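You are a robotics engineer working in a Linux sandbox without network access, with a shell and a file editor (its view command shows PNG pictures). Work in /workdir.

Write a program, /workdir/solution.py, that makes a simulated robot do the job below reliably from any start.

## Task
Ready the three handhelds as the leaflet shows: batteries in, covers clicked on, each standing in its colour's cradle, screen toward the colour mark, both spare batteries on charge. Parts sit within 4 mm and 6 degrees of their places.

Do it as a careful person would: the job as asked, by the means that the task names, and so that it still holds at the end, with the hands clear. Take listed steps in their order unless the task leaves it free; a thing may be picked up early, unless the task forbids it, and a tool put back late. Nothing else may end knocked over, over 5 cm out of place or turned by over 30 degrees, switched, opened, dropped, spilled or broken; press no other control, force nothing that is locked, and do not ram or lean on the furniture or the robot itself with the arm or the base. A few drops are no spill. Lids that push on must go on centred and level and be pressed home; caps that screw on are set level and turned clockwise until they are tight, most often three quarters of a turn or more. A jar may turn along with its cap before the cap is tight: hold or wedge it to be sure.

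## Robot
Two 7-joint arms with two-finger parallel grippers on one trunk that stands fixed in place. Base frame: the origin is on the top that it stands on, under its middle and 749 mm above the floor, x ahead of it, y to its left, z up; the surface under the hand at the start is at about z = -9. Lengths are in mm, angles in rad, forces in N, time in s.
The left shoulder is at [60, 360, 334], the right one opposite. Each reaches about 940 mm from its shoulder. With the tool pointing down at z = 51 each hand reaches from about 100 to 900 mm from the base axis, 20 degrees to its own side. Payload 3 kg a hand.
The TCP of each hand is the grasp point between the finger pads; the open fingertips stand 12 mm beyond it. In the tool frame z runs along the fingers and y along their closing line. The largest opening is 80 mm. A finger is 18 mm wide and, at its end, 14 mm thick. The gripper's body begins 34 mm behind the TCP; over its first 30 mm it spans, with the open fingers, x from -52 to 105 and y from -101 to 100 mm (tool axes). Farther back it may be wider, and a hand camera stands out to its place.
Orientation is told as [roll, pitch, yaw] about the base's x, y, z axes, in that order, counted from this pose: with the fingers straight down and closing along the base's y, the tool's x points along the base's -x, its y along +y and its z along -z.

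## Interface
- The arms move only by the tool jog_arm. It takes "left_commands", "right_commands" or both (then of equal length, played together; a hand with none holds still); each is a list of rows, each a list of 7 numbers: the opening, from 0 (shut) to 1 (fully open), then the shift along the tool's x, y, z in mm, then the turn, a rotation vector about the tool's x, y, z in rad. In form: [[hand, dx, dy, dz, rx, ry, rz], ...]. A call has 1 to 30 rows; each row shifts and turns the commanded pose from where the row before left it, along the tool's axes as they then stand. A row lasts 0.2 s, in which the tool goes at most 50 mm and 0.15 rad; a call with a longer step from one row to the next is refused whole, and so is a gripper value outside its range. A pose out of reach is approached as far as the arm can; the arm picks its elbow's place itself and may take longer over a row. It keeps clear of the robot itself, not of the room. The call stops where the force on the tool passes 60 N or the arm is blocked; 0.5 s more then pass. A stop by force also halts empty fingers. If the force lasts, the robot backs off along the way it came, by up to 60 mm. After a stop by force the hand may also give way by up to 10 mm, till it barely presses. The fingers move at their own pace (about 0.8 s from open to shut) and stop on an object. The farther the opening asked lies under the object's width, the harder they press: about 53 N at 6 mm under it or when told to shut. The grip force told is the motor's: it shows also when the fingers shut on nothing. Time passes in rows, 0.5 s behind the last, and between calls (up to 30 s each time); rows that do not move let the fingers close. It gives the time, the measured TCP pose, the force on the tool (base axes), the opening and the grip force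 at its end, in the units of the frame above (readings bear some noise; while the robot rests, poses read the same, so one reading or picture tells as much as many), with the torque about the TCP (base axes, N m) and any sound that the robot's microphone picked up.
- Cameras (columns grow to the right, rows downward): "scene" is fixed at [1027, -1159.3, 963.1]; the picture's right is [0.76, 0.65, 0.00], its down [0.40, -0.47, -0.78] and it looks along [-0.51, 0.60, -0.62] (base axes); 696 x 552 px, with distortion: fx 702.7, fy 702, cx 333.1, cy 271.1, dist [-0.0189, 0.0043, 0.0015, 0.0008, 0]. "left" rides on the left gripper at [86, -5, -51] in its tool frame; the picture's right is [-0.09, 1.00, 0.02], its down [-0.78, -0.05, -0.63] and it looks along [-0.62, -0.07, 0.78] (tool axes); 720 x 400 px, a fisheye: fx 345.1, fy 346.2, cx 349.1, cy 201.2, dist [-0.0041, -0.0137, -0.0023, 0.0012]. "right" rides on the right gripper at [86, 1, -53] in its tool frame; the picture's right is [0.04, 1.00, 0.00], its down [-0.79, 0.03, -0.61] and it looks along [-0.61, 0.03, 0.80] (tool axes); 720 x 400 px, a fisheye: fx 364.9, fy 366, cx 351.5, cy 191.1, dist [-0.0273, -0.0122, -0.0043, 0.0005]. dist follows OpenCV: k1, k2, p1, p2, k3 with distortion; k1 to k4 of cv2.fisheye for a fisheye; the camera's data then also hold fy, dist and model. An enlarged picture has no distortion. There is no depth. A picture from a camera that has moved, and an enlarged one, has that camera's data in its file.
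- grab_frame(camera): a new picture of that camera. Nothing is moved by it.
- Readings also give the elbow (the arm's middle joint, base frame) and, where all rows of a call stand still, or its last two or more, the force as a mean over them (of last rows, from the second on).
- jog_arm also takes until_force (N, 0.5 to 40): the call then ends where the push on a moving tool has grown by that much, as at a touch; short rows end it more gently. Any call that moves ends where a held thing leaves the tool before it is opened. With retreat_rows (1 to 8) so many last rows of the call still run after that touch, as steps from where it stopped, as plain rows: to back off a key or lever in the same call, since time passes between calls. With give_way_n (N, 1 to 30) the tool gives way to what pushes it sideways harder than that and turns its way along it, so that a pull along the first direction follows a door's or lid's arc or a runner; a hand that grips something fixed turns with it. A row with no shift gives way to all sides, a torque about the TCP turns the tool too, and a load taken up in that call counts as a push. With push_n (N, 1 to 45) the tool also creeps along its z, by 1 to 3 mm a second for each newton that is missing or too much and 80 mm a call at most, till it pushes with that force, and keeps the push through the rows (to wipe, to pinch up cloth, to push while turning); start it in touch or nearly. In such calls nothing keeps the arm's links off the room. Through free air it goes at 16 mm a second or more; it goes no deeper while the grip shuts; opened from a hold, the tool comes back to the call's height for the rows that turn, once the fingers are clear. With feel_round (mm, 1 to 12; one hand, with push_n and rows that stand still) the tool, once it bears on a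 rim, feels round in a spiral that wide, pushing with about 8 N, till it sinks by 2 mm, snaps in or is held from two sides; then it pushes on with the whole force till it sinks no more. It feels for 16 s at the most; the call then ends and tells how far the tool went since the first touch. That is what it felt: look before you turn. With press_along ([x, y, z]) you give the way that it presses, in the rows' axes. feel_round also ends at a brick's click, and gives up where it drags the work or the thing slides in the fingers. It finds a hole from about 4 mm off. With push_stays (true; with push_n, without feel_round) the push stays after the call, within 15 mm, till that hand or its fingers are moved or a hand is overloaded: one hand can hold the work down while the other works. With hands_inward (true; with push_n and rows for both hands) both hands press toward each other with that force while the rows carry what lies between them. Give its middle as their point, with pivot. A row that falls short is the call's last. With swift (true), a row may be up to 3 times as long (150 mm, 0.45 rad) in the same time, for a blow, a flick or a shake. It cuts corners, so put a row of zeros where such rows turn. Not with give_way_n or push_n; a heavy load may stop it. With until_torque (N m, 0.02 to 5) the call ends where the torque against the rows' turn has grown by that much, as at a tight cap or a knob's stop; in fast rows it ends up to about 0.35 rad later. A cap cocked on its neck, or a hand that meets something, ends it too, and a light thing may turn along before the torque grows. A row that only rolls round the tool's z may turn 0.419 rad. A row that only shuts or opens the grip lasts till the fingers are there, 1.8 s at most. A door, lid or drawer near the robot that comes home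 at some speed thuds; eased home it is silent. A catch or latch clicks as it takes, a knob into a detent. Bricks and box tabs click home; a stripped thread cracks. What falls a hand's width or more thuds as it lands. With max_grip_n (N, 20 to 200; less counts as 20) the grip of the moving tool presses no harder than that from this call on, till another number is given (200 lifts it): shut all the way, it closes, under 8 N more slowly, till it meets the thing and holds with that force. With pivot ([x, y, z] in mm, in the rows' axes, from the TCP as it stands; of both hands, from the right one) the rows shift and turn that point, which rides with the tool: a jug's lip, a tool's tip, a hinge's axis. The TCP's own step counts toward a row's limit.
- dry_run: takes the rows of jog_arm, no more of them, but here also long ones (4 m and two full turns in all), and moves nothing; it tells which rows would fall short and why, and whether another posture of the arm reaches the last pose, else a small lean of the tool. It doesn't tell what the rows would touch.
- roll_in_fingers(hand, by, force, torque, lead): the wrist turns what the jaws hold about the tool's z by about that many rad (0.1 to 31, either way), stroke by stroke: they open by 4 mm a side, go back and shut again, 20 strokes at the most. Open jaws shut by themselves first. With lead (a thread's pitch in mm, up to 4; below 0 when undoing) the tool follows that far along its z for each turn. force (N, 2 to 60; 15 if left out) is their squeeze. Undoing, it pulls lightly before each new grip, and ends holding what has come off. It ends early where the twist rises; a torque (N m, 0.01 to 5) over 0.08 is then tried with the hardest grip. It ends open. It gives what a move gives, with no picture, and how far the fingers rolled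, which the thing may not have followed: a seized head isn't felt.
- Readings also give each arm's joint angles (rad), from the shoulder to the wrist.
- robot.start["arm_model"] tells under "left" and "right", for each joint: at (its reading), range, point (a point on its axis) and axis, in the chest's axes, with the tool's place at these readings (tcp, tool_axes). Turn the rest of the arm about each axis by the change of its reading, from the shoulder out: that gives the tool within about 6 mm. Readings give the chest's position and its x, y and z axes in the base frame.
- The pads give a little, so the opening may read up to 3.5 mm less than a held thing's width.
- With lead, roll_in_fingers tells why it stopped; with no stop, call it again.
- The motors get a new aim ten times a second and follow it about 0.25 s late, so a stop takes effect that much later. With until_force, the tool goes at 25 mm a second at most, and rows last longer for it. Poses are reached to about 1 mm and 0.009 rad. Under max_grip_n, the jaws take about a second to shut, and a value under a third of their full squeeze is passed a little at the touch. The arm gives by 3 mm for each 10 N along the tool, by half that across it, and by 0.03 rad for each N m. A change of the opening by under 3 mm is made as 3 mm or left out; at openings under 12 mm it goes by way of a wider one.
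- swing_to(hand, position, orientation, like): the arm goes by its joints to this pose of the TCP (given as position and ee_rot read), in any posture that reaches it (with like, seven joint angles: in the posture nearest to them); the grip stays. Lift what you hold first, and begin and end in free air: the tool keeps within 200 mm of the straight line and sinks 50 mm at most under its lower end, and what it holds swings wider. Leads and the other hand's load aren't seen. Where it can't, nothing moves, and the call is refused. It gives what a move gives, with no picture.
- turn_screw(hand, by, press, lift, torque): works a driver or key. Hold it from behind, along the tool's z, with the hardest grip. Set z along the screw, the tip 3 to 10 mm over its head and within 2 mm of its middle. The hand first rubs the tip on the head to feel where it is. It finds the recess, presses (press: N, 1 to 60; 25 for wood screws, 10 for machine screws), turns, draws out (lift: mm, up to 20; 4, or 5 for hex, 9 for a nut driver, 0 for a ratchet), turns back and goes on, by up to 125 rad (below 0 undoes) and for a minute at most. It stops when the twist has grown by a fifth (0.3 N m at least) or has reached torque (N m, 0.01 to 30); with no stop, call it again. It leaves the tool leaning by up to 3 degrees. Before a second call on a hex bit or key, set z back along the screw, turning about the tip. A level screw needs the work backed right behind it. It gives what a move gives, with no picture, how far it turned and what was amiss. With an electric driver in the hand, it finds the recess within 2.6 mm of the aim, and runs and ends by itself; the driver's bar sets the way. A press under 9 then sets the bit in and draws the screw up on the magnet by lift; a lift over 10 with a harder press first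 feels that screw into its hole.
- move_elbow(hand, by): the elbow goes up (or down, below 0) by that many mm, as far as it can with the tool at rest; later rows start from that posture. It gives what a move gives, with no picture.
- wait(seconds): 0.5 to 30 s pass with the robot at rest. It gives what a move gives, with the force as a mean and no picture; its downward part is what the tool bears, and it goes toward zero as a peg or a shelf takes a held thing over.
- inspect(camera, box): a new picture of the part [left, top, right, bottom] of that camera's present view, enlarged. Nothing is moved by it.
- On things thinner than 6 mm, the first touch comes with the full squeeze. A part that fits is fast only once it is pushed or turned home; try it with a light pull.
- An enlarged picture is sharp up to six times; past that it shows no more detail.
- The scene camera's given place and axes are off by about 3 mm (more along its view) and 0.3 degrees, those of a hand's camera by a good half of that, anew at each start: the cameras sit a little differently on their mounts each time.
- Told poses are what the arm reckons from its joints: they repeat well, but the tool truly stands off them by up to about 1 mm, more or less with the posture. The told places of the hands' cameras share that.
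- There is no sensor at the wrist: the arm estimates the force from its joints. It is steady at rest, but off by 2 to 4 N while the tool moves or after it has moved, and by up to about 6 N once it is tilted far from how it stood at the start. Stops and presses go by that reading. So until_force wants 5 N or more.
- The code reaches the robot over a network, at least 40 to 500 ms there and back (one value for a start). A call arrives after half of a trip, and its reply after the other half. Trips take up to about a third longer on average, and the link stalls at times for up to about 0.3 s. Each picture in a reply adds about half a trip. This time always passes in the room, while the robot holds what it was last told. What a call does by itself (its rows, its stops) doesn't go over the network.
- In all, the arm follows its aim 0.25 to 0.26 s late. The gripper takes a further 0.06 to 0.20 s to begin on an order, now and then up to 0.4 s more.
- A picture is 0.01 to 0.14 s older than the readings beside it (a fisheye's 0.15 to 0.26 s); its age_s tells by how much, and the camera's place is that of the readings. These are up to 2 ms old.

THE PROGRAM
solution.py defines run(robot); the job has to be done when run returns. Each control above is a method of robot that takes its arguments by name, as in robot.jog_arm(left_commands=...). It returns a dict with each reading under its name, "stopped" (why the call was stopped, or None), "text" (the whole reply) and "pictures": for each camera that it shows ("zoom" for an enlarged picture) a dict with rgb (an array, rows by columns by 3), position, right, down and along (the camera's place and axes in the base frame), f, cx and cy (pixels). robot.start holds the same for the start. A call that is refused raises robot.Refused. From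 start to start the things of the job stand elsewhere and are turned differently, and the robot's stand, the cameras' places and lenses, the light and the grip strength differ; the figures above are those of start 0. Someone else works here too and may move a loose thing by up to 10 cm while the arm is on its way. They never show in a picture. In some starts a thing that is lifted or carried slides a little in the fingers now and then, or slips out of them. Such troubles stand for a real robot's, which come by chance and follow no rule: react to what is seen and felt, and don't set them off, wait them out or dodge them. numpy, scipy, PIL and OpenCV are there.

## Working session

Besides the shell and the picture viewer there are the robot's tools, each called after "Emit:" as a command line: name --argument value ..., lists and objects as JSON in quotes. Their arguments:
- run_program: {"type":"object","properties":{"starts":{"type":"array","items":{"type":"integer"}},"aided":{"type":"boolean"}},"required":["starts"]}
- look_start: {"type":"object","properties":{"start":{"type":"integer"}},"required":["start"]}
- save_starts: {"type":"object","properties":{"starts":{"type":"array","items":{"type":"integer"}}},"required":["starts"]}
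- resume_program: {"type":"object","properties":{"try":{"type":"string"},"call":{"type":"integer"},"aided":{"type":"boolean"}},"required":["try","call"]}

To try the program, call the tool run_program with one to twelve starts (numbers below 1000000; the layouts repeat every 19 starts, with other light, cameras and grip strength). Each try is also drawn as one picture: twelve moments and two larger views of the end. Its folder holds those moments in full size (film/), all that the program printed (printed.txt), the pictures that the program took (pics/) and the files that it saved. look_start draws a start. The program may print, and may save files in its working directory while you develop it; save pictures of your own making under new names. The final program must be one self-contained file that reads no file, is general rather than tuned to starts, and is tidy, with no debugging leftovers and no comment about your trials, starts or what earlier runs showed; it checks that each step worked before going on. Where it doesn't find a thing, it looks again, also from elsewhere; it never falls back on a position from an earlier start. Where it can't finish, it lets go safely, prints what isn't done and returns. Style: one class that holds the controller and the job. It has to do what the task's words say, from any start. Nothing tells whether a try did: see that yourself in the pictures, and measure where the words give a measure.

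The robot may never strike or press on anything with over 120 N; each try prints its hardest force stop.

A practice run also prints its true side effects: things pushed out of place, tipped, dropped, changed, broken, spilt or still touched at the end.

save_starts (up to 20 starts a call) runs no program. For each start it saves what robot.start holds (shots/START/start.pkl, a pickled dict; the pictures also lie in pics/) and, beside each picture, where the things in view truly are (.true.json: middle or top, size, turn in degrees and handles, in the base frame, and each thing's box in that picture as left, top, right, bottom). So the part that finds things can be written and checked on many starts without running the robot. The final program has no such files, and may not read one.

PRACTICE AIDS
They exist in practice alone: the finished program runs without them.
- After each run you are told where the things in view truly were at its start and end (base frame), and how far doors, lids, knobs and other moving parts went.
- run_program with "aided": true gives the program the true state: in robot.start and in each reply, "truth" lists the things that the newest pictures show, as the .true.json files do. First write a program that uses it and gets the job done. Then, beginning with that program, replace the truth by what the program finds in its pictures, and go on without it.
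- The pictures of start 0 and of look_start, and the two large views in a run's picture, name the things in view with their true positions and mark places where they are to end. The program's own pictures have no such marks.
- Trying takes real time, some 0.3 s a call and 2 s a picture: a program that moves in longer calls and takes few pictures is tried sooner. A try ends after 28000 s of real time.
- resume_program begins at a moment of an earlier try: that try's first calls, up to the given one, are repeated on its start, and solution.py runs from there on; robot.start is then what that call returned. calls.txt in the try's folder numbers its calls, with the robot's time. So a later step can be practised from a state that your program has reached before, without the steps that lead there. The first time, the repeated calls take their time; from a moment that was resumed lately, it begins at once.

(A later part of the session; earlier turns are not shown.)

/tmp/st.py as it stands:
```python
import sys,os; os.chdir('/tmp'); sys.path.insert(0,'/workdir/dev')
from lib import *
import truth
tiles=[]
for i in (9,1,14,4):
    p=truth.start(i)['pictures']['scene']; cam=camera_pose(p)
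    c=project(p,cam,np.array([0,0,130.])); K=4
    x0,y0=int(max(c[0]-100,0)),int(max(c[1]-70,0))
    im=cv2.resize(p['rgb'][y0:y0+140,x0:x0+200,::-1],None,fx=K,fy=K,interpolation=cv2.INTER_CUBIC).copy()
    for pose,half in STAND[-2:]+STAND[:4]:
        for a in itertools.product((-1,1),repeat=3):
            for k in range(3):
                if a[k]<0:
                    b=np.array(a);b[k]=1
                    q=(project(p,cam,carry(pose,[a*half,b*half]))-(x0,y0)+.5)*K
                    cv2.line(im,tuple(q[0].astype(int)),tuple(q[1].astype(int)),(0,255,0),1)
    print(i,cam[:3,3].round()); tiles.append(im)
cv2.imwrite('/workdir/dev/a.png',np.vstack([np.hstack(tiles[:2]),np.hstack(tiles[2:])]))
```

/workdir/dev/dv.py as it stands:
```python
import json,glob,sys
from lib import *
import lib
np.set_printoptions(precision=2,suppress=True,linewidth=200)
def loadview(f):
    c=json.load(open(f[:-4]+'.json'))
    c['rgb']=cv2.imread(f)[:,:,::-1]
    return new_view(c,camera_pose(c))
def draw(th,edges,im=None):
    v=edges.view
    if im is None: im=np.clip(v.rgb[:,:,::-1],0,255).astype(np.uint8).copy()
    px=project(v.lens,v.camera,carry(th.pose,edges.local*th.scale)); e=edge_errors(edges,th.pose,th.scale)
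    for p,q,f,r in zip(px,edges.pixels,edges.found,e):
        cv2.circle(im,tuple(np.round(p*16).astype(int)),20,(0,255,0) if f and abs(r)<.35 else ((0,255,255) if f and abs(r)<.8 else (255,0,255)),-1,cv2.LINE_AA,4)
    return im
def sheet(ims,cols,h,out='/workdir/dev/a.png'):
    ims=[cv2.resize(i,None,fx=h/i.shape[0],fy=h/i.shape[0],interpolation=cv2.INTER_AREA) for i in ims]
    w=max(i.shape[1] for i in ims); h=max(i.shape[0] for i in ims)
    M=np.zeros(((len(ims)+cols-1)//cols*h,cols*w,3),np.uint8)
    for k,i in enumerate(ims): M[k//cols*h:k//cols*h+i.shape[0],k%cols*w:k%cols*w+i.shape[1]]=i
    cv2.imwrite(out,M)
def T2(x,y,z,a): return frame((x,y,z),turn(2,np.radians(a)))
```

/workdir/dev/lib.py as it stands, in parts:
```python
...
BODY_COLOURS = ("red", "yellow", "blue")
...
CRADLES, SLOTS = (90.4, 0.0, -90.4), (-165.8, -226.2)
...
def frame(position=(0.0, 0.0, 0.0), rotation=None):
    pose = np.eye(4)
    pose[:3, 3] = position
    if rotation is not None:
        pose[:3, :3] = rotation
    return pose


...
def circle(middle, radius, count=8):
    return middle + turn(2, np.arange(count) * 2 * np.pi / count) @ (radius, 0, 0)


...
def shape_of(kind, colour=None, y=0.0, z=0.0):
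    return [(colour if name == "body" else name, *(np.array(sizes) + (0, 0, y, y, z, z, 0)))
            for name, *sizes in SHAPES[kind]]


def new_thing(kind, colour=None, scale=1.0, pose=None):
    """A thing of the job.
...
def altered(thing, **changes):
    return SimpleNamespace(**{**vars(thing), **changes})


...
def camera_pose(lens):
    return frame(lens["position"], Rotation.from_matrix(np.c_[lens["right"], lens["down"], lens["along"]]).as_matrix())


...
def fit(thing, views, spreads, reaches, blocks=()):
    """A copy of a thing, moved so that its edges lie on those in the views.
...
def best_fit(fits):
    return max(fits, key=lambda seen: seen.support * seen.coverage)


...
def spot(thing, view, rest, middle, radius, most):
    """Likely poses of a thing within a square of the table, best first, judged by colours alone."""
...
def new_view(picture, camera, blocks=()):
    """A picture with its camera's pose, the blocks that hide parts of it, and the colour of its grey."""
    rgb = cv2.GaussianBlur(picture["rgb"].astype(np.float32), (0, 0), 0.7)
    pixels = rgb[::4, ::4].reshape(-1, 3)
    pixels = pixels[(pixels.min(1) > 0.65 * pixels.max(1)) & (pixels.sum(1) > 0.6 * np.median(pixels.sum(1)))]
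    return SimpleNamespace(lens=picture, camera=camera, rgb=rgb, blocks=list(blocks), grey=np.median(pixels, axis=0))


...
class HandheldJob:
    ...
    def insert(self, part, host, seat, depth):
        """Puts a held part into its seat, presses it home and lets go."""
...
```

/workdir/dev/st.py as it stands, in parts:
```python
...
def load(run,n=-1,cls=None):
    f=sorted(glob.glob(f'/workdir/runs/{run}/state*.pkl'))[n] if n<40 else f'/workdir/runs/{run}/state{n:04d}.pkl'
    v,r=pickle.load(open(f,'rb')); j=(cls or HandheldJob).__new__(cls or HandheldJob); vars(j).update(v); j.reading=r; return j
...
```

View /workdir/dev/a.png

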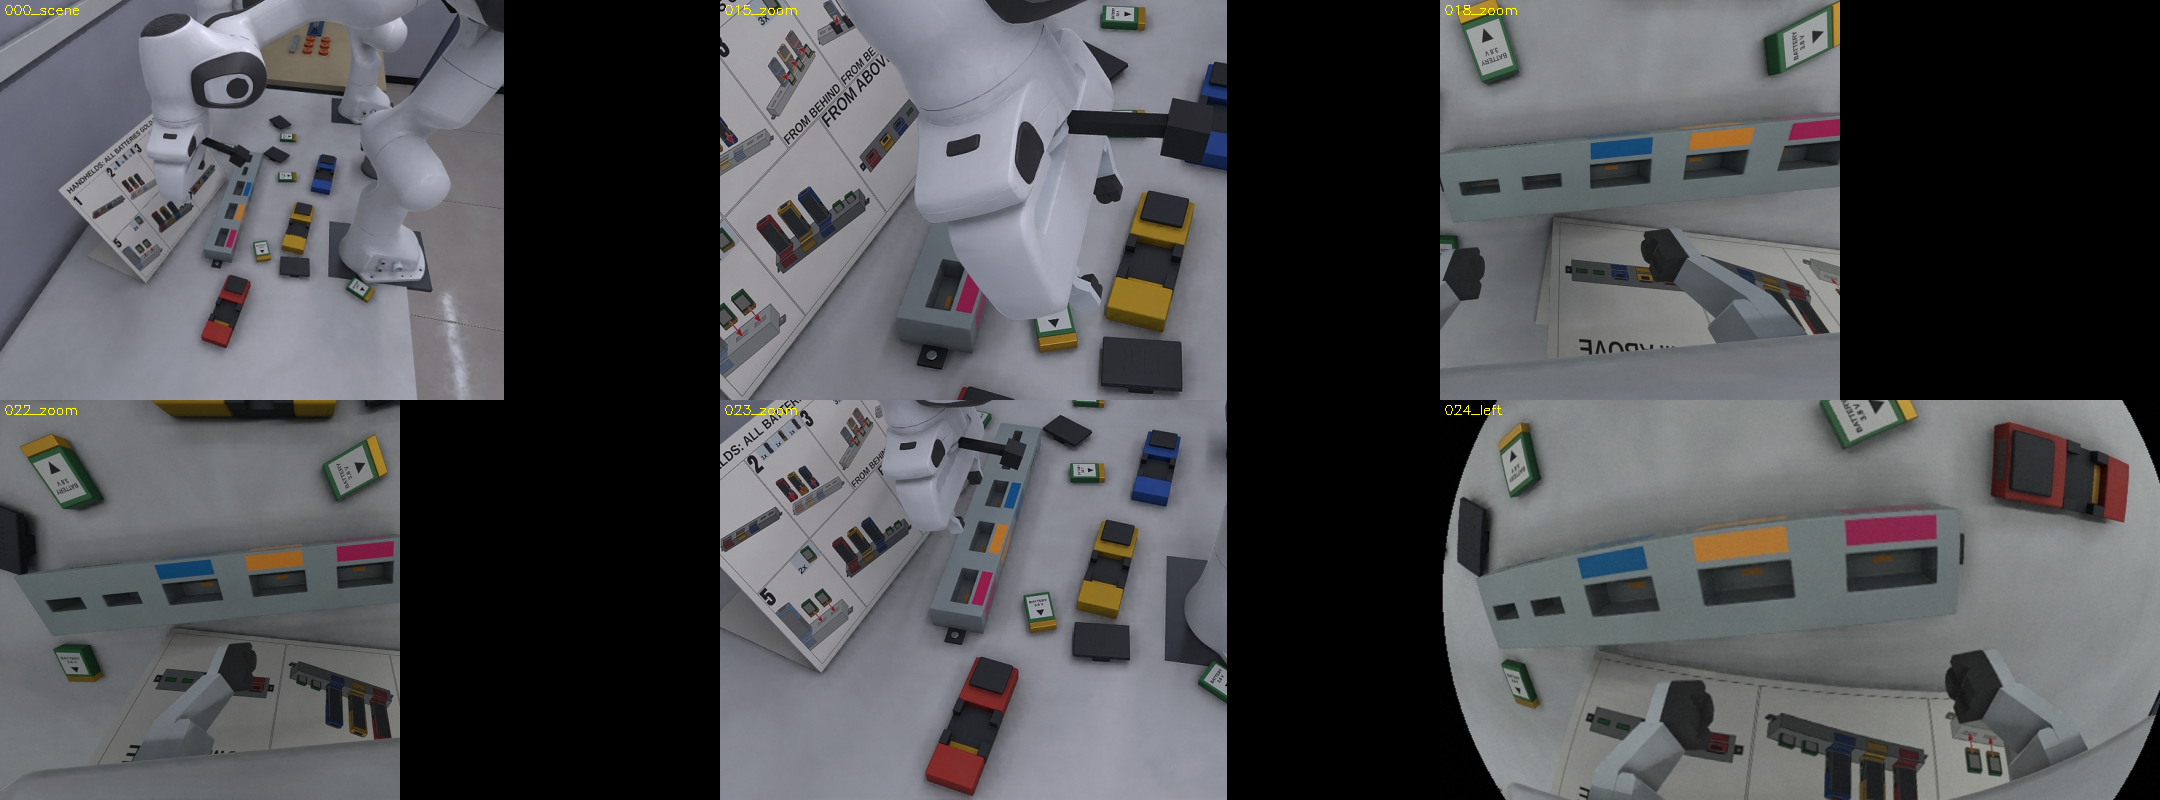

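```bash
cd /workdir && cat src/e_things.py; cat dev/fits.py; cat runs/034_start106/pics/018_zoom.json
```

```text
# ---------------------------------------------------------------- things

def shape_of(kind, colour=None, y=0.0, z=0.0):
    return [(colour if name == "body" else name, *(np.array(sizes) + (0, 0, y, y, z, z, 0)))
            for name, *sizes in SHAPES[kind]]


def new_thing(kind, colour=None, scale=1.0, pose=None):
    """A thing of the job.

    attached holds the boxes of the things that it is put together with, and host the thing that it
    was put into. It is resting if one of its faces lies on the table.
    While a hand holds it, in_hand is its pose in that tool's frame; grasp (the tool's pose in its own
    frame) and gripped (the opening) tell how it was taken.
    """
    return SimpleNamespace(kind=kind, colour=colour, name=f"{colour} {kind}" if colour else kind, scale=scale,
                           shape=shape_of(kind, colour), attached=[], host=None, pose=pose,
                           found=False, resting=True, done=False, hand=None, in_hand=None, grasp=None, gripped=None)


def altered(thing, **changes):
    return SimpleNamespace(**{**vars(thing), **changes})


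def among(thing, others):
    return any(thing is other for other in others)


def bounds(thing):
    boxes = np.array([box[1:7] for box in thing.shape + thing.attached]) * thing.scale
    return boxes[:, 0::2].min(0), boxes[:, 1::2].max(0)


def middle_of(thing):
    return carry(thing.pose, np.mean(bounds(thing), 0))


def points_of(thing, pose, spacing=30):
    """A grid of points that fills the box around a thing at a pose."""
    lines = (np.linspace(low, high, 2 + int((high - low) / spacing)) for low, high in zip(*bounds(thing)))
    return carry(pose, list(itertools.product(*lines)))


def hull_of(thing, margin=0.0):
    low, high = bounds(thing)
    return block(thing.pose, low - margin, high + margin)


def blocks_of(thing, colours=COLOURS):
    boxes = [np.reshape(box[1:7], (3, 2)).T * thing.scale for box in thing.shape + thing.attached if box[0] in colours]
    return [block(thing.pose, low, high) for low, high in boxes if min(high - low) > 1]


def grounded(part, rotation):
    """The pose in which a part, turned about its foot, touches the plane z = 0."""
    foot = frame((bounds(part)[0][0], 0, 0))
    pose = foot @ frame(rotation=rotation) @ inverse(foot)
    return raised(pose, -points_of(part, pose)[:, 2].min())


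def rests(part):
    """Poses in which a part can rest: flat, on a side, upside down and on its foot."""
    quarters = {"battery": 2, "cover": 3, "handheld": 4}[part.kind]  # the others look the same
    return [grounded(part, rotation) for rotation in (*turn(0, np.arange(quarters) * np.pi / 2), turn(1, -np.pi / 2))]


def is_upside_down(part):
    return part.grasp[2, 2] > 0 if part.hand else part.pose[2, 2] < -0.6


def lying_frame(part):
    """The frame, in a part's own, that is to its side now up what its own is to its top."""
    return frame((0, 0, bounds(part)[1][2]), turn(0, np.pi)) if is_upside_down(part) else frame()


def level_frame(part):
    """A level frame under the middle of a part, square to its edges."""
    edge = part.pose[:2, np.abs(part.pose[2, :3]).argmin()]
    height = np.ptp(bounds(part), axis=0)[np.abs(part.pose[2, :3]).argmax()]
    return raised(frame(middle_of(part), turn(2, np.arctan2(edge[1], edge[0]))), -height / 2)


def upended(spreads, pose):
    """The spreads of a flat thing for one that rests at a pose, on any face."""
    axes = np.argsort(np.abs(pose[2, :3]).argsort())
    return np.array(spreads)[[*axes, *axes + 3, 6]]


def width_of(part, grasp):
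    return np.ptp(points_of(part, inverse(grasp))[:, 1])


def grasp_at(x, pitch=0.0, yaw=0.0, floor=2.0):
    """A tool pose across a flat part, in the part's frame, with the fingers' lowest corner at the floor's height."""
    height = floor + 12 * np.cos(pitch) + 9 * abs(np.sin(pitch))
    return frame((x, 0, height), turn(2, yaw) @ turn(1, pitch) @ DOWN)


def landing_grasp(part, pose):
    """Where the tool will be on a held part that is set down at a pose. One that droops swivels back as it is laid flat."""
    grasp = inverse(part.in_hand)
    return part.grasp if abs(pose[2, 2]) > 0.9 and gap(grasp, part.grasp)[1] > 0.15 and part.kind == "handheld" else grasp


def touch_on(part, rotation):
    """The tool pose with this rotation at which the shut fingers just touch the top of a part."""
    poses, halves = map(np.array, zip(*blocks_of(part)))
    heights = poses[:, 2, 3] + (np.abs(poses[:, 2, :3]) * halves).sum(1)
    highest = heights > heights.max() - 2
    middle = np.average(poses[highest, :2, 3], 0, halves[highest].prod(1))
    tips = np.array([(-9, 0, 12), (9, 0, 12)]) @ rotation.T
    return frame((*middle, heights.max()) - tips[tips[:, 2] < tips[:, 2].min() + 3].mean(0), rotation)


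def level_grasps(part):
    """Grasps from straight above, at the middle, where a handheld's bay has gaps for the fingers."""
    return [grasp_at(0, 0, yaw) for yaw in (0, np.pi)]


def upright_grasps(part):
    """Slanted grasps at the top end; they leave the hand above the dock when the part stands in it."""
    end = bounds(part)[1][0]
    if part.kind != "handheld":
        return [grasp_at(end - 6, pitch, floor=1.5) for pitch in (0.87, 0.7)]
    return [grasp_at(end - inset, pitch, floor=floor) for inset, pitch, floor in ((21, 0.87, 3), (21, 0.7, 4), (11, 0.91, 3))]


def carrying_grasps(part):
    """Grasps to move a part from one place on the table to another, the surest first."""
    end = bounds(part)[1][0]
    if part.kind == "handheld":
        spots = [(x * part.scale, 6 if x else 2) for x in (48, 0, 72, -48, -58, 81)]
    else:
        spots = [(x, 2) for x in (0, end - 14, 14 - end, end - 6, 6 - end)]
    places = [(x, yaw, floor) for x, floor in spots for yaw in (0, np.pi)]
    if 2 * end < FULL_OPENING - 4:
        places += [(0, np.pi / 2, 2), (0, -np.pi / 2, 2)]
    if not part.resting:
        places += [(x, yaw, 4.5 + 1.3 * floor) for x, yaw, floor in places]
    return [grasp_at(x, pitch, yaw, floor) for pitch in (0, 0.22, 0.45, -0.22, -0.42, 0.85) for x, yaw, floor in places]


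def pinches(part):
    """Grasps at a part's middle, square to it or not: good enough to drag it."""
    level = inverse(part.pose) @ level_frame(part)
    return [level @ grasp_at(0, pitch, yaw, 6) for pitch in (0, 0.45, -0.42, 1.0) for yaw in np.arange(24) * np.pi / 12]


def pushes_along(part, way, floor):
    """Tool poses, in a part's frame, with the shut fingers just behind it on the line through its middle."""
    fingers, level = np.vstack([FINGER_BALLS, FINGER_BALLS * (1, -1, 1, 1)]), level_frame(part)
    shifts = -np.outer(np.arange(130), way)
    for yaw, pitch in itertools.product(np.arange(4) * np.pi / 2, (0, 0.3, -0.3, 0.7)):
        tool = level @ grasp_at(0, pitch, yaw, floor)
        room = clearance(shifts[:, None] + carry(tool, fingers[:, :3]), fingers[:, 3], [hull_of(part)])
        yield inverse(part.pose) @ frame(shifts[(room > 4).argmax()]) @ tool


def shove_path(part, contact, shift):
    """The tool's poses as it comes down on a part from the free side and shifts it over the table."""
    begin = part.pose @ contact
    return [frame(30 * unit(shift)) @ raised(begin, HOVER), raised(begin, bounds(part)[1][2] + 12), begin, frame(shift) @ begin]
import pickle,sys,os
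os.chdir('/tmp'); sys.path.insert(0,'/workdir/dev')
from dv import *
def load(run,n):
    thing,seen,view,spreads,blocks=pickle.load(open(f'/workdir/runs/{run}/fit{n:03d}.pkl','rb'))
    lens={**view.lens,'rgb':cv2.imdecode(view.lens['rgb'],1)}
    return thing,seen,new_view(lens,view.camera,view.blocks),spreads,blocks
if __name__=='__main__':
    ims=[]; run=None
    for a in sys.argv[3:]:
        if '_' in a: run=a+'/'; continue
        thing,seen,view,spreads,blocks=load(run[:-1],int(a))
        im=draw(seen,find_edges(view,seen,.8,[*blocks,*view.blocks])); cv2.putText(im,run+a,(5,25),0,.8,(0,255,255),2); ims.append(im)
    sheet(ims,int(sys.argv[1]),int(sys.argv[2]))
{"position": [373.7, 139.5, 236.3], "right": [0.1456, 0.9891, 0.0228], "down": [0.93, -0.1447, 0.3377], "along": [0.3373, -0.028, -0.941], "f": 363.9, "cx": 195.3, "cy": 340.8, "age_s": 0.227}
```

```bash
cd /workdir && cat src/j_job.py; cat dev/st.py; cat dev/build.sh
```

```text
    # ------------------------------------------------------------ the job

    def list_steps(self):
        """Lists the parts, and the steps in their order. Each is a list of orders: a seat in a host, and the parts that may fill it."""
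        scale = self.dock.scale
        handhelds = [new_thing("handheld", colour, scale) for colour in BODY_COLOURS]
        batteries = [new_thing("battery", scale=scale) for _ in range(5)]
        covers = [new_thing("cover", scale=scale) for _ in range(3)]
        self.parts = handhelds + batteries + covers
        upright, half_turn = turn(1, -np.pi / 2) @ turn(0, np.pi), frame(rotation=turn(2, np.pi))

        def order(name, parts, grasps, host, seats, depth):
            return SimpleNamespace(name=name, parts=parts, grasps=grasps(parts[0]), host=host, seats=seats, depth=depth * scale)

        def lying(height):
            return frame((0, 0, height * scale))

        def standing(part, y, turned=np.eye(4)):
            foot, thickness = bounds(part)[0][0], part.shape[0][6] * scale
            return frame(np.array((0, y, DOCK_SEAT)) * scale) @ turned @ frame((-thickness / 2, 0, -foot), upright)

        self.steps = [
            [order(f"the {host.name}'s battery", batteries, level_grasps, host, [lying(BATTERY_SEAT)], 10) for host in handhelds],
            [order(f"the {host.name}'s cover", covers, level_grasps, host, [lying(COVER_SEAT), lying(COVER_SEAT) @ half_turn], 8)
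             for host in handhelds],
            [order(f"the {part.name} in its cradle", [part], upright_grasps, self.dock, [standing(part, y)], 27)
             for part, y in zip(handhelds, CRADLES)],
            [order("a spare battery", batteries, upright_grasps, self.dock,
                   [standing(batteries[0], y), standing(batteries[0], y, half_turn)], 27) for y in SLOTS]]

    def turning_order(self, part):
        """An order to stand an upside-down part on the table. A cover is to lean, so that it comes down right side up."""
        standing = grounded(part, turn(1, (0.17 if part.kind == "cover" else 0) - np.pi / 2))
        return SimpleNamespace(name="turning over", parts=[part], grasps=lying_frame(part) @ upright_grasps(part),
                               host=altered(new_thing("tabletop", pose=frame()), found=True),
                               seats=[place @ standing for place in self.free_spots(part)[:80]])

    def advance(self, step):
        """Fills one order of a step, or moves a part so that one can be filled."""
        self.find_missing()
        import pickle; pickle.dump(({k: v for k, v in vars(self).items() if k not in ("robot", "lenses", "reading")}, {k: v for k, v in self.reading.items() if k != "pictures"}), open(f"state{int(self.reading['clock']):04d}.pkl", "wb"))  # DEV
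        load = self.held(*SIDE)
        if self.fallen_parts():
            if load or not self.press_in_fallen(step):
                self.make_room([], self.fallen_parts())
            return
        overturned = [part for part in ([load] if load else self.loose_parts()) if is_upside_down(part)]
        orders = [self.turning_order(overturned[0])] if overturned else [order for order in step if order.host.found]
        plan = self.choose(orders)
        if not plan:
            self.make_room(orders)
            return
        order, seat, part, hand, grasp = plan
        if not part.hand:
            self.pick(part, hand, grasp)
        if overturned:
            self.lay_down(part, seat)
        else:
            self.insert(part, order.host, seat, order.depth)
            self.tick_off(step, order, part, seat)

    def press_in_fallen(self, step):
        """Presses home a part that has fallen squarely into a seat of this step. Returns whether there was one."""
        for part, order in itertools.product(self.fallen_parts(), step):
            seats = [seat for seat in order.seats if order.host.found and among(part, order.parts)
                     and lies_over(part.pose, order.host.pose @ seat)]
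            ways = self.ways_into(altered(order, seats=seats)) if seats else []
            if ways:
                _, hand, grasp, seat = min(ways, key=lambda way: way[0])
                goal = order.host.pose @ seat @ grasp
                self.go(hand, [raised(goal, HOVER), goal], self.obstacles(part, order.host))
                self.grip(hand, FULL_OPENING, rest=2)
                self.snapped = False
                self.secure(hand, part, order.host, seat, False)
                self.tick_off(step, order, part, seat)
                return True
        return False

    def tick_off(self, step, order, part, seat):
        step[:] = [other for other in step if other is not order]
        self.self_gap = SELF_GAP
        if order.host is self.dock:
            self.docked.append((step, order, part, seat))

    def do_steps(self):
        for step in self.steps:
            for _ in range(8 * len(step)):
                if step:
                    self.persist(self.advance, step)
            if step:
                raise Setback("moving the parts about doesn't help")

    def check_dock(self):
        """Looks at the dock once more and reopens the orders whose parts no longer stand true. Returns whether all do."""
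        hand = self.look_at(carry(self.dock.pose, (0, -70, 80)), 290, yaws=(0,), tilts=(0.4, 0.2, 0))
        self.measure(self.dock, self.view(hand, points_of(self.dock, self.dock.pose)), FIXED)
        for step, order, part, seat in self.docked:
            view = self.view(hand, points_of(part, part.pose))
            seen = fit(part, [view], LEANING, (10, 6, 3, 1.5, 0.8), self.hulls(part) + [hull_of(self.dock, 1)])
            lean = np.linalg.norm(carry(seen.pose - self.dock.pose @ seat, bounds(part)[1] * (1, 0, 0.5))[:2])
            log(f"final {part.name} {lean:.1f} sup {seen.support:.2f} cov {seen.coverage:.2f} [{dump(part, seen, view, LEANING, [])}]")  # DEV
            askew = seen.support > 0.7 and part.kind == "handheld" and lean > 6
            if seen.coverage > 0.2 and (askew or seen.support < 0.3):
                part.pose, part.done, part.found = seen.pose, False, askew
                step.append(order)
        self.docked = [entry for entry in self.docked if entry[2].done]
        return not any(self.steps)

    def persist(self, action, *arguments):
        """Does something, trying again after each setback until there have been too many in a row."""
        for _ in range(8):
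            try:
                return action(*arguments)
            except (Setback, self.robot.Refused) as setback:
                log("SETBACK", setback)  # DEV
                reason = str(setback)
                self.recover()
        raise Setback(reason)

    def withdraw(self):
        """Sets down what a hand still holds, and takes both arms out of the way."""
        for hand in SIDE:
            with suppress(Setback):
                if self.held(hand):
                    self.relocate([self.held(hand)])
            with suppress(Setback):
                if self.held(hand):
                    self.glide(hand, raised(self.aim[hand], self.table - self.aim[hand][2, 3]), until_force=8)
                    self.release(self.held(hand))
        for hand in SIDE:
            with suppress(Setback):
                self.park(hand)

    def run(self):
        try:
            self.persist(self.get_bearings)
            self.list_steps()
            self.do_steps()
            for _ in range(2):
                if self.persist(self.check_dock):
                    break
                self.do_steps()
        except Setback as setback:
            left = [order.name for step in self.steps for order in step] or ["the whole job"]
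            print(f"Stopped, as {setback}. Not done: {', '.join(left)}.")
        self.withdraw()


def run(robot):
    HandheldJob(robot).run()
import sys,os,pickle,glob; os.chdir('/tmp'); sys.path.insert(0,'/workdir/dev')
import lib; from lib import *
import truth
def load(run,n=-1,cls=None):
    f=sorted(glob.glob(f'/workdir/runs/{run}/state*.pkl'))[n] if n<40 else f'/workdir/runs/{run}/state{n:04d}.pkl'
    v,r=pickle.load(open(f,'rb')); j=(cls or HandheldJob).__new__(cls or HandheldJob); vars(j).update(v); j.reading=r; return j
def draw(j,name='/workdir/dev/a.png',k=0.6):
    im=np.full((int(1000*k),int(1900*k),3),255,np.uint8); P=lambda p:np.c_[(950-p[:,1])*k,(850-p[:,0])*k].astype(np.int32)
    def box(b,c,fill=False):
        pts=carry(b[0],np.array(list(itertools.product((-1,1),repeat=3)))*b[1]); h=cv2.convexHull(P(pts))
        cv2.fillConvexPoly(im,h,c) if fill else cv2.polylines(im,[h],True,c)
    for b in STAND+j.walls: box(b,(150,150,150))
    for t in [j.dock]+j.parts:
        if t.pose is not None:
            for s in t.shape+t.attached:
                if s[6]>1: box(block(t.pose,*np.reshape(s[1:7],(3,2)).T*t.scale),COLOURS[s[0]][::-1],t.found)
    if name: cv2.imwrite(name,im)
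    return im
if __name__=='__main__': draw(load(sys.argv[1],int(sys.argv[2]) if len(sys.argv)>2 else -1))
#!/bin/bash
# build.sh [tail.py]: development build;  build.sh final: without DEV lines
cd /workdir
if [ "$1" = final ]; then cat src/[a-z]_*.py | grep -v '# DEV$' > solution.py
else cat src/[a-z]_*.py > dev/lib.py; cat dev/lib.py $1 > solution.py; fi
python3 -m py_compile solution.py
```

```bash
cd /workdir && cat dev/dv.py; cat > dev/t106.py <<'E'
import sys,os,json; os.chdir('/tmp'); sys.path.insert(0,'/workdir/dev')
from dv import *
from PIL import Image
def pic(run,n):
    d=json.load(open(f'/workdir/runs/{run}/pics/{n}.json')); d['rgb']=np.array(Image.open(f'/workdir/runs/{run}/pics/{n}.png').convert('RGB')); return new_view(d,camera_pose(d))
E
sed -n 1,45p src/f_arm.py
```

```text
import json,glob,sys
from lib import *
import lib
np.set_printoptions(precision=2,suppress=True,linewidth=200)
def loadview(f):
    c=json.load(open(f[:-4]+'.json'))
    c['rgb']=cv2.imread(f)[:,:,::-1]
    return new_view(c,camera_pose(c))
def draw(th,edges,im=None):
    v=edges.view
    if im is None: im=np.clip(v.rgb[:,:,::-1],0,255).astype(np.uint8).copy()
    px=project(v.lens,v.camera,carry(th.pose,edges.local*th.scale)); e=edge_errors(edges,th.pose,th.scale)
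    for p,q,f,r in zip(px,edges.pixels,edges.found,e):
        cv2.circle(im,tuple(np.round(p*16).astype(int)),20,(0,255,0) if f and abs(r)<.35 else ((0,255,255) if f and abs(r)<.8 else (255,0,255)),-1,cv2.LINE_AA,4)
    return im
def sheet(ims,cols,h,out='/workdir/dev/a.png'):
    ims=[cv2.resize(i,None,fx=h/i.shape[0],fy=h/i.shape[0],interpolation=cv2.INTER_AREA) for i in ims]
    w=max(i.shape[1] for i in ims); h=max(i.shape[0] for i in ims)
    M=np.zeros(((len(ims)+cols-1)//cols*h,cols*w,3),np.uint8)
    for k,i in enumerate(ims): M[k//cols*h:k//cols*h+i.shape[0],k%cols*w:k%cols*w+i.shape[1]]=i
    cv2.imwrite(out,M)
def T2(x,y,z,a): return frame((x,y,z),turn(2,np.radians(a)))

class Setback(Exception):
    """A step didn't work; it may be tried again after a fresh look."""


class HandheldJob:
    """The controller of both arms, and the job that they do."""

    def __init__(self, robot):
        self.robot = robot
        self.reading = dict(robot.start)
        self.lenses = robot.start["pictures"]
        self.limits = {hand: np.add(robot.start["arm_model"][hand]["range"], (0.07, -0.07)) for hand in SIDE}
        self.aim = {hand: self.tool(hand) for hand in SIDE}
        self.opening = {hand: FULL_OPENING for hand in SIDE}
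        self.mount = {hand: inverse(self.tool(hand)) @ camera_pose(self.lenses[hand]) for hand in SIDE}
        self.mount_error = {camera: np.eye(4) for camera in self.lenses}
        self.table = -5.0  # its height, until the dock has been measured
        self.dock = new_thing("dock")
        for colour, y in zip(BODY_COLOURS, CRADLES):
            self.dock.shape += shape_of("marks", colour, y)
        self.parts, self.steps, self.docked = [], [], []
        self.walls, self.leaflet = [], []
        self.parking = {hand: FOLDED[1] for hand in SIDE}
        self.shunned = {hand: [] for hand in SIDE}  # tool poses that an arm has failed to reach
        self.self_gap = SELF_GAP
        self.snapped = False
        self.random = np.random.default_rng(0)

    # ------------------------------------------------------------ moving the arms

    def call(self, control, **arguments):
        reply = getattr(self.robot, control)(**arguments)
        self.reading.update(reply)
        self.snapped |= any(sound in str(reply.get("heard")) for sound in ("snap", "click"))
        extra = [l for l in reply["text"].splitlines() if l.split(":")[0] not in self.robot.start and "joints allow" not in l and "mean force" not in l and "stops so far" not in l and "as much as was asked" not in l]; extra and log(f"    t={reply['clock']}", control, extra)  # DEV
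        return reply

    def tool(self, hand):
        rotation = Rotation.from_euler("xyz", self.reading[hand + "_ee_rot"]).as_matrix() @ DOWN
        return frame(self.reading[hand + "_position"], rotation)

    def joints(self, hand):
        return np.array(self.reading[hand + "_joint angles"])
```

```bash
cd /workdir && cat > dev/t106.py <<'E'
import sys,os,json; os.chdir('/tmp'); sys.path.insert(0,'/workdir/dev')
from dv import *
P='/workdir/runs/034_start106/pics/'
dock=new_thing('dock')
for c,y in zip(BODY_COLOURS,CRADLES): dock.shape+=shape_of('marks',c,y)
v=loadview(P+'000_scene.png')
pose=spot(dock,v,frame((0,0,-5)),(400,0),700,2)[0]
d0=fit(altered(dock,pose=pose),[v],(10,10,0,0,0,.1,.05),(10,6,4,3)); print(d0.pose[:3,3],d0.scale,d0.support)
views=[loadview(P+n+'.png') for n in('018_zoom','022_zoom')]
ims=[]
for vs in (views,views[:1],views[1:]):
    gs=[altered(d0,pose=d0.pose@frame(s)) for s in (0,*circle(0,12,6))]
    d=best_fit(fit(g,vs,(10,10,8,0,0,.03,.03),(14,10,6,4,2,1,.7)) for g in gs); print(d.pose[:3,3],d.scale,d.support,d.coverage)
    ims+=[draw(d,e) for e in d.edges]
sheet(ims,2,700)
E
python3 dev/t106.py; grep -i -A3 "dock" runs/034_start106/printed.txt | head
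```

```text
[437.84 299.37  -5.  ] 1.0715017500741177 0.635
[443.41 304.37  -2.92] 1.0643538273635873 0.4860699466508595 0.9717741935483871
[444.52 304.5   -3.29] 1.064901376037594 0.8118081180811808 0.9442508710801394
[443.29 303.97  -4.92] 1.0707193165392663 0.8157894736842105 1.0
Stopped, as the dock doesn't look as expected. Not done: the whole job.
```

View /workdir/dev/a.png

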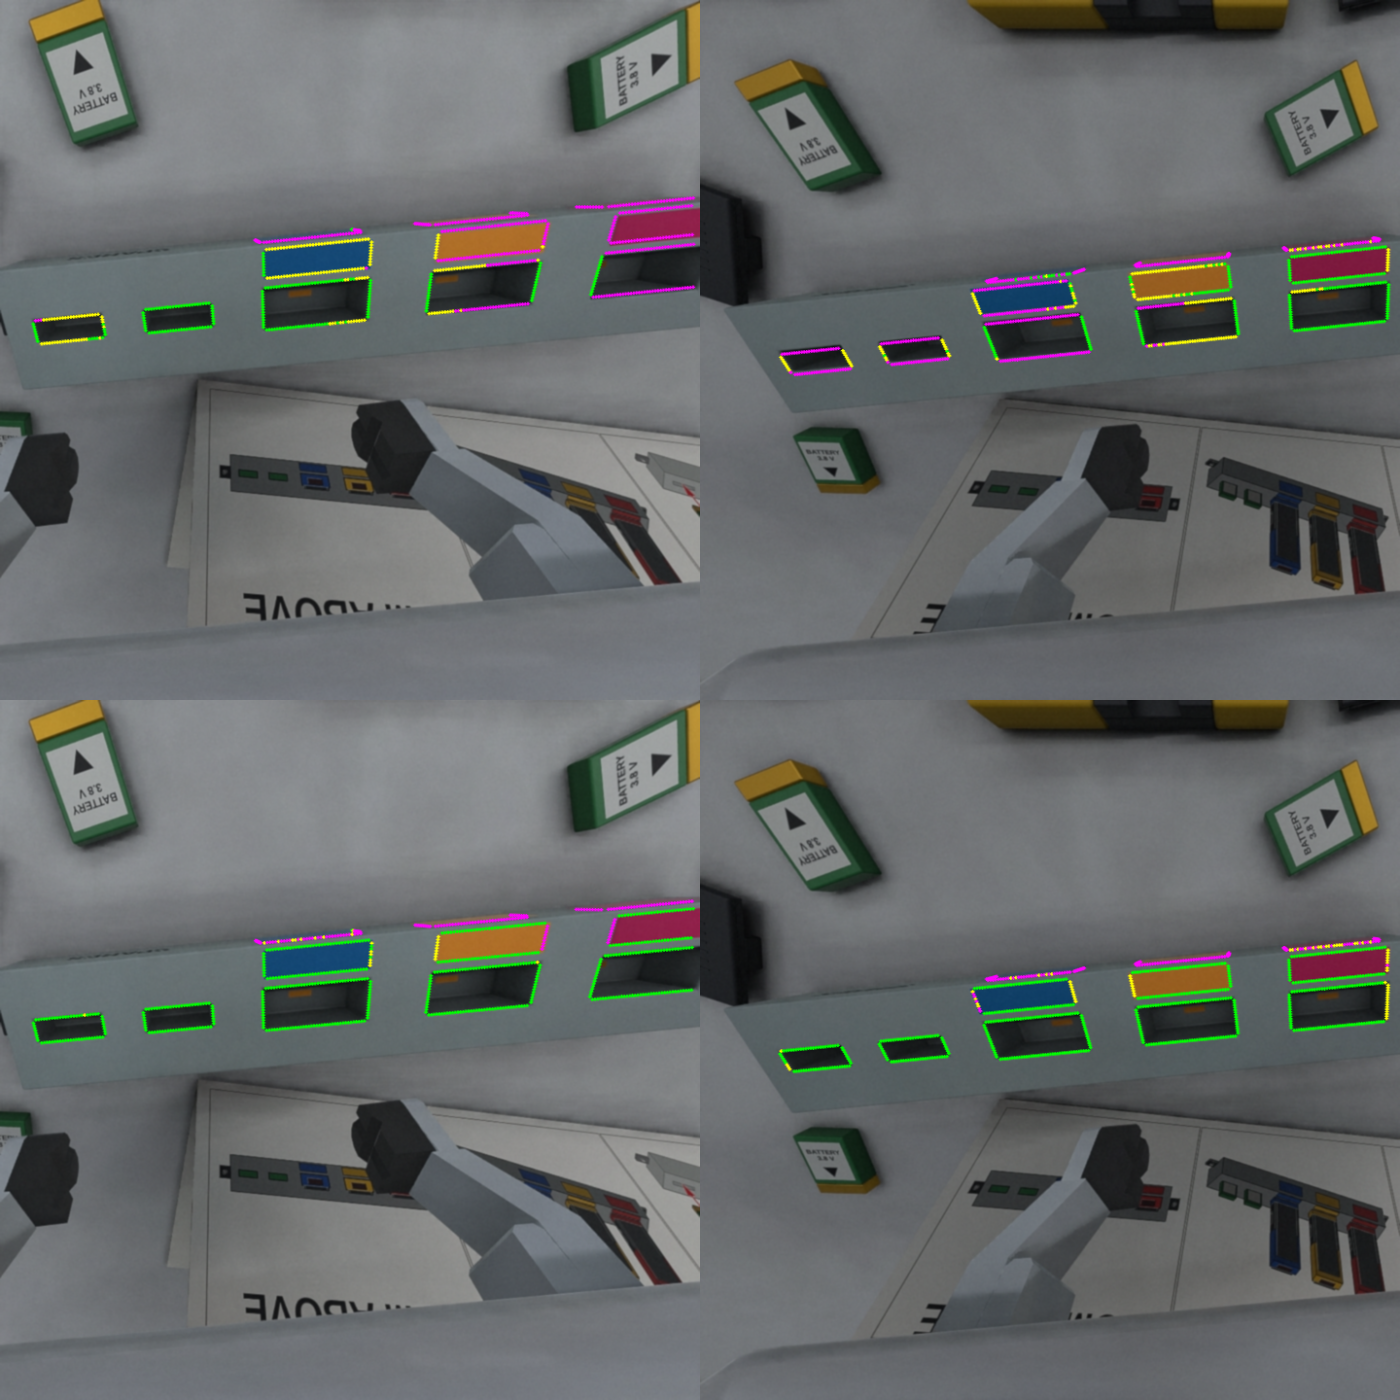

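```bash
cd /workdir && cat src/i_handle.py
```

```text
    # ------------------------------------------------------------ handling parts

    def lower(self, hand, goal, clear, tip=(0, 0, 0)):
        """Brings the tool down to clear mm over a pose. Returns the aim that puts a point of the tool exactly."""
        stopped = self.glide(hand, raised(goal, clear + 12), raised(goal, clear + 6), rest=1, until_force=12)
        aim = frame((goal - self.tool(hand))[:3, :3] @ tip) @ goal
        if stopped or self.glide(hand, raised(aim, clear), until_force=12):
            self.shunned[hand].append(goal)
            raise Setback(f"the {hand} hand met something")
        log("    lower", (carry(self.tool(hand), tip) - carry(raised(goal, clear), tip)).round(2), (1000 * rotvec(self.tool(hand)[:3, :3] @ goal[:3, :3].T)).round())  # DEV
        return aim

    def rise(self, hand, height=HOVER):
        """Lifts the tool straight up, gently at first, and lets it come to rest."""
        self.glide(hand, *(raised(self.aim[hand], share * height) for share in (0.05, 0.15, 0.35, 1)), rest=3)

    def check_grip(self, part):
        part.pose = self.tool(part.hand) @ part.in_hand
        if self.reading[part.hand + "_opening"] < part.gripped - 8:
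            part.hand, part.found = None, False
            raise Setback(f"the {part.name} isn't in the fingers")

    def reach_down(self, part, hand, grasp):
        aim = self.lower(hand, part.pose @ grasp, bounds(part)[1][2])
        self.glide(hand, aim, step=3, until_force=10)
        if (self.tool(hand) - part.pose @ grasp)[2, 3] > (2.5 if part.resting else 5):
            self.shunned[hand].append(aim)
            raise Setback(f"the fingers don't get down beside the {part.name}")

    def pick(self, part, hand, grasp):
        log(f"pick {part.name} {hand} t={self.reading['clock']}")  # DEV
        self.go(hand, [raised(part.pose @ grasp, HOVER), part.pose @ grasp], self.obstacles(part))
        self.grip(hand, self.opening_for(part, hand, grasp), rest=2)
        self.confirm(part, hand)
        if not np.isfinite(self.pick_cost(part, hand, grasp, lenient=True)):
            raise Setback(f"the {part.name} can't be taken as planned")
        self.reach_down(part, hand, grasp)
        part.gripped = self.grip(hand, 0)
        log(f"    grip {part.gripped} of {width_of(part, grasp):.1f}", (inverse(part.pose @ grasp) @ self.tool(hand))[:3, 3].round(2), self.force(hand))  # DEV
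        if not -5 < part.gripped - width_of(part, grasp) < 2:
            part.found = False
            raise Setback(f"the fingers missed the {part.name}")
        part.grasp = inverse(part.pose) @ self.tool(hand)
        part.host, part.resting, part.hand, part.in_hand = None, False, hand, inverse(part.grasp)
        self.lift(part)

    def rear_up(self, part):
        """Turns a handheld that is held by its top end up about its foot; lifted level, it might droop in the fingers."""
        hand, aim = part.hand, self.aim[part.hand]
        foot = frame(carry(part.pose @ lying_frame(part), bounds(part)[0] * (1, 0, 0)))
        balls = self.tool_balls(hand, part.gripped)
        for angle in (0.85, 0.6):
            path = [raised(foot, 3 * share) @ frame(rotation=spin(-share * angle * aim[:3, 1])) @ inverse(foot) @ aim
                    for share in (0.1, 0.3, 0.55, 0.8, 1)]
            if np.isfinite(self.reach_cost(hand, path[1:] + [raised(path[-1], HOVER)], balls, self.obstacles(part), 5)):
                log(f"    rear {angle}")  # DEV
                self.glide(hand, *path, step=10)
                return

    def lift(self, part):
        """Takes a part that has just been gripped clear of the table."""
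        if part.grasp[0, 3] > 55 and part.grasp[0, 2] < -0.6:
            self.rear_up(part)
        for _ in range(3):
            self.check_grip(part)
            self.rise(part.hand)
            self.check_grip(part)
            if part.kind == "handheld":
                self.measure_load(part)
            if points_of(part, part.pose)[:, 2].min() > self.table + 30:
                return

    def release(self, part):
        hand, part.hand = part.hand, None
        part.pose = self.tool(hand) @ part.in_hand
        self.grip(hand, self.reading[hand + "_opening"] + 7)
        self.rise(hand)

    def lay_down(self, part, pose):
        """Sets a held part down on the table at a pose, and lets go."""
        hand = part.hand
        goal = pose @ landing_grasp(part, pose)
        sag = self.table - points_of(part, goal @ part.in_hand)[:, 2].min()
        self.go(hand, [raised(goal, HOVER + sag), goal], self.obstacles())
        self.call("wait", seconds=0.6)
        self.check_grip(part)
        seen = self.measure_load(part)
        goal = pose @ landing_grasp(part, pose)
        if not self.glide(hand, raised(goal, 6), until_force=10):
            self.glide(hand, raised(goal, -1.5), step=1, until_force=8)
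        self.check_grip(part)
        if abs(part.pose - pose)[2, 3] > 5:
            seen = self.measure_load(part)
        height = (part.pose - pose)[2, 3]
        if seen and height > 9:
            self.shunned[hand].append(goal)
            raise Setback(f"something lies under the {part.name}")
        self.release(part)
        part.pose, part.resting = pose, np.abs(pose[2, :3]).max() > 0.999
        part.found = seen and abs(height) < 4 and part.resting

    def shove(self, part, hand, contact, opening, shift):
        """Shifts a part over the table: between the fingers if they come down open, else before them."""
        log(f"shove {part.name} {hand} {opening} {middle_of(part).round()} by {shift.round()} t={self.reading['clock']}")  # DEV
        self.go(hand, shove_path(part, contact, shift), self.obstacles(part))
        self.grip(hand, FULL_OPENING, rest=2)
        self.confirm(part, hand)
        self.grip(hand, opening)
        self.reach_down(part, hand, contact)
        self.grip(hand, 0)
        part.pose, part.found = frame(shift) @ part.pose, False
        self.glide(hand, frame(shift) @ self.aim[hand], until_force=12)
        self.grip(hand, opening)
        self.glide(hand, frame(-2 * unit(shift)) @ self.aim[hand])
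        self.rise(hand)
        self.grip(hand, FULL_OPENING)

    def align(self, part, host, seat):
        """Looks at a held part and at its host in one picture. Returns the tool pose that seats it."""
        hand, goal = part.hand, host.pose @ seat @ inverse(part.in_hand)
        if part.kind == "handheld":  # the dock is out of the camera's sight unless the hand nods
            balls = self.tool_balls(hand, self.reading[hand + "_opening"], part)
            for nod, height in itertools.product((0.55, 0.45, 0.35), (45, 70)):
                sight = raised(goal, height) @ frame(rotation=turn(1, nod))
                if np.isfinite(self.reach_cost(hand, [sight], balls, self.obstacles(), 10)):
                    self.glide(hand, raised(goal, HOVER) @ frame(rotation=turn(1, nod / 2)), sight)
                    log(f"    nod {nod} {height}")  # DEV
                    break
        self.call("wait", seconds=0.8)
        self.check_grip(part)
        around = points_of(part, host.pose @ seat)
        view = self.view(hand, np.vstack([points_of(part, part.pose), 2.5 * around - 1.5 * around.mean(0)]))
        if not self.measure_load(part, view):
            self.relocate([part])
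            raise Setback(f"the {part.name} has shifted in the fingers")
        if host is self.dock:
            self.measure(host, view, FIXED)
        elif not self.measure(host, view):
            host.found = False
            raise Setback(f"the {host.name} doesn't lie as expected")
        if not np.isfinite(self.put_cost(part, hand, inverse(part.in_hand), host, seat, lenient=True)):
            raise Setback(f"the {part.name} can't go in as it is held")
        return host.pose @ seat @ inverse(part.in_hand)

    def enter(self, part, host, seat, depth):
        """Lowers a held part into its seat, whose rim is depth mm above home, till it meets resistance."""
        hand, goal = part.hand, host.pose @ seat @ inverse(part.in_hand)
        self.go(hand, [raised(goal, HOVER), goal], self.obstacles(host))
        for offset in ((0, 0), (0, 0), (1, 0), (-1, 0), (0, 1), (0, -1)):
            goal = frame(host.pose[:3, :2] @ offset) @ self.align(part, host, seat)
            points = points_of(part, goal @ part.in_hand)
            tip = carry(inverse(goal), points[points[:, 2] < points[:, 2].min() + 2].mean(0))
            self.glide(hand, raised(goal, depth + 26))
            aim = self.lower(hand, goal, depth + 3, tip)
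            self.glide(hand, raised(aim, -2), step=2, until_force=9)
            log("    in", (carry(self.tool(hand), tip) - carry(goal, tip)).round(2), self.force(hand))  # DEV
            self.check_grip(part)
            if (part.pose - host.pose @ seat)[2, 3] > 0.8 * depth:
                self.measure_load(part)
            if (part.pose - host.pose @ seat)[2, 3] < 0.8 * depth:
                return
            log("JAM")  # DEV
            self.glide(hand, raised(aim, HOVER))
        self.relocate([part])
        raise Setback(f"the {part.name} catches on the rim")

    def press(self, hand, force):
        """Pushes straight down until something snaps or the force is reached, and eases off."""
        begin, touch, idle = self.aim[hand], self.tool(hand), min(self.force(hand)[2], 3)
        while not self.snapped and (begin - self.aim[hand])[2, 3] < 36:
            missing = force - np.linalg.norm(self.force(hand) - (0, 0, idle))
            step = *(0.7 * (touch - self.tool(hand))[:2, 3]), -min(missing / 4.5, 5 if missing > 30 else 3)  # the arm gives sideways, too
            if missing < 4 or self.glide(hand, frame(step) @ self.aim[hand], step=1.5, rest=1):
                break
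        log("    press", (self.tool(hand) - begin)[:3, 3].round(1), self.force(hand), self.snapped)  # DEV
        eased = raised(begin, (self.tool(hand) - begin)[2, 3])
        for target in ((self.aim[hand] + eased) / 2, eased):
            self.glide(hand, target, step=5)

    def press_on_top(self, hand, part):
        """Presses a part home with the shut fingers."""
        hover, opening = self.aim[hand], self.opening[hand]
        touch = touch_on(part, hover[:3, :3])
        self.grip(hand, 0)
        self.lower(hand, touch, 6)
        if self.glide(hand, raised(touch, -12), step=2, until_force=9):
            self.press(hand, 53)
        self.glide(hand, raised(self.aim[hand], 30), hover)
        self.grip(hand, opening, rest=2)

    def is_home(self, hand, part, host, seat, felt):
        """Whether a new picture shows a part fully in its seat; where it can't be made out, whether it was felt to go home."""
        around = points_of(part, host.pose @ seat)
        view = self.view(hand, 2.5 * around - 1.5 * around.mean(0))
        if host is self.dock:
            seen = fit(part, [view], IN_SEAT, (5, 3, 1.5, 0.8), [hull_of(host, 1)])
        else:
            height = seat[2, 3] / host.scale
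            whole = altered(host, attached=host.attached + shape_of(part.kind, z=height))
            host.found = self.measure(whole, view, ignored=(host, part))
            host.pose = whole.pose
            model = altered(part, pose=host.pose @ frame(seat[:3, 3]), attached=shape_of(host.kind, host.colour, z=-height))
            seen = max((fit(altered(model, pose=raised(model.pose, proud)), [view], IN_SEAT, (3, 1.5, 0.8)) for proud in (0, 5)),
                       key=lambda seen: seen.support)
        error = middle_of(altered(part, pose=seen.pose)) - around.mean(0)
        log(f"  home {error.round(2)} tilt {1000 * np.linalg.norm(seen.pose[2, :3] - (host.pose @ seat)[2, :3]):.0f} sup {seen.support:.2f} cov {seen.coverage:.2f} [{dump(part, seen, view, IN_SEAT, [])}]")  # DEV
        if seen.support < 0.6:
            return felt
        part.pose = seen.pose
        return error[2] < 2 and np.linalg.norm(error) < 4

    def insert(self, part, host, seat, depth):
        """Puts a held part into its seat, presses it home and lets go."""
        log(f"insert {part.name} t={self.reading['clock']}")  # DEV
        hand, self.snapped = part.hand, False
        self.enter(part, host, seat, depth)
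        self.press(hand, 12 if host is self.dock else 42 if part.kind == "battery" else 50)
        proud = (self.tool(hand) @ part.in_hand - host.pose @ seat)[2, 3]
        if host is not self.dock and proud < -7:
            host.found = False
            raise Setback(f"the {host.name} is no longer under the {part.name}")
        self.release(part)
        self.secure(hand, part, host, seat, abs(proud) < 2.5)

    def secure(self, hand, part, host, seat, felt):
        """Checks a part in its seat with the hand that hovers over it, and presses on it if it isn't home."""
        part.host = host
        if not self.is_home(hand, part, host, seat, felt) or (part.kind == "cover" and not self.snapped):
            self.snapped = False
            if host.found:
                self.press_on_top(hand, part)
            if not self.is_home(hand, part, host, seat, self.snapped):
                raise Setback(f"the {part.name} isn't home")
        part.done = True
        if host is not self.dock:
            host.attached = host.attached + shape_of(part.kind, z=seat[2, 3] / host.scale)
            self.parts = [other for other in self.parts if other is not part]

    def recover(self):
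        """After a setback: notes a lost part, takes a low hand clear, and looks at what lies around it."""
        for hand in SIDE:
            with suppress(Setback):
                if self.held(hand):
                    self.check_grip(self.held(hand))
            with suppress(Setback):
                if not self.held(hand) and self.opening[hand] == 0:
                    self.grip(hand, self.reading[hand + "_opening"] + 12)
                balls = self.tool_balls(hand, self.reading[hand + "_opening"], self.held(hand))
                room = clearance(carry(self.tool(hand), balls[:, :3]), balls[:, 3], self.obstacles()[:1] + self.hulls())
                if room < 35:
                    self.rise(hand)
                if room < 150:
                    middle = np.array((*self.tool(hand)[:2, 3], self.table))
                    self.review(self.view("scene", circle(middle, 260)), middle)
                    self.review(self.view(hand), middle)
```

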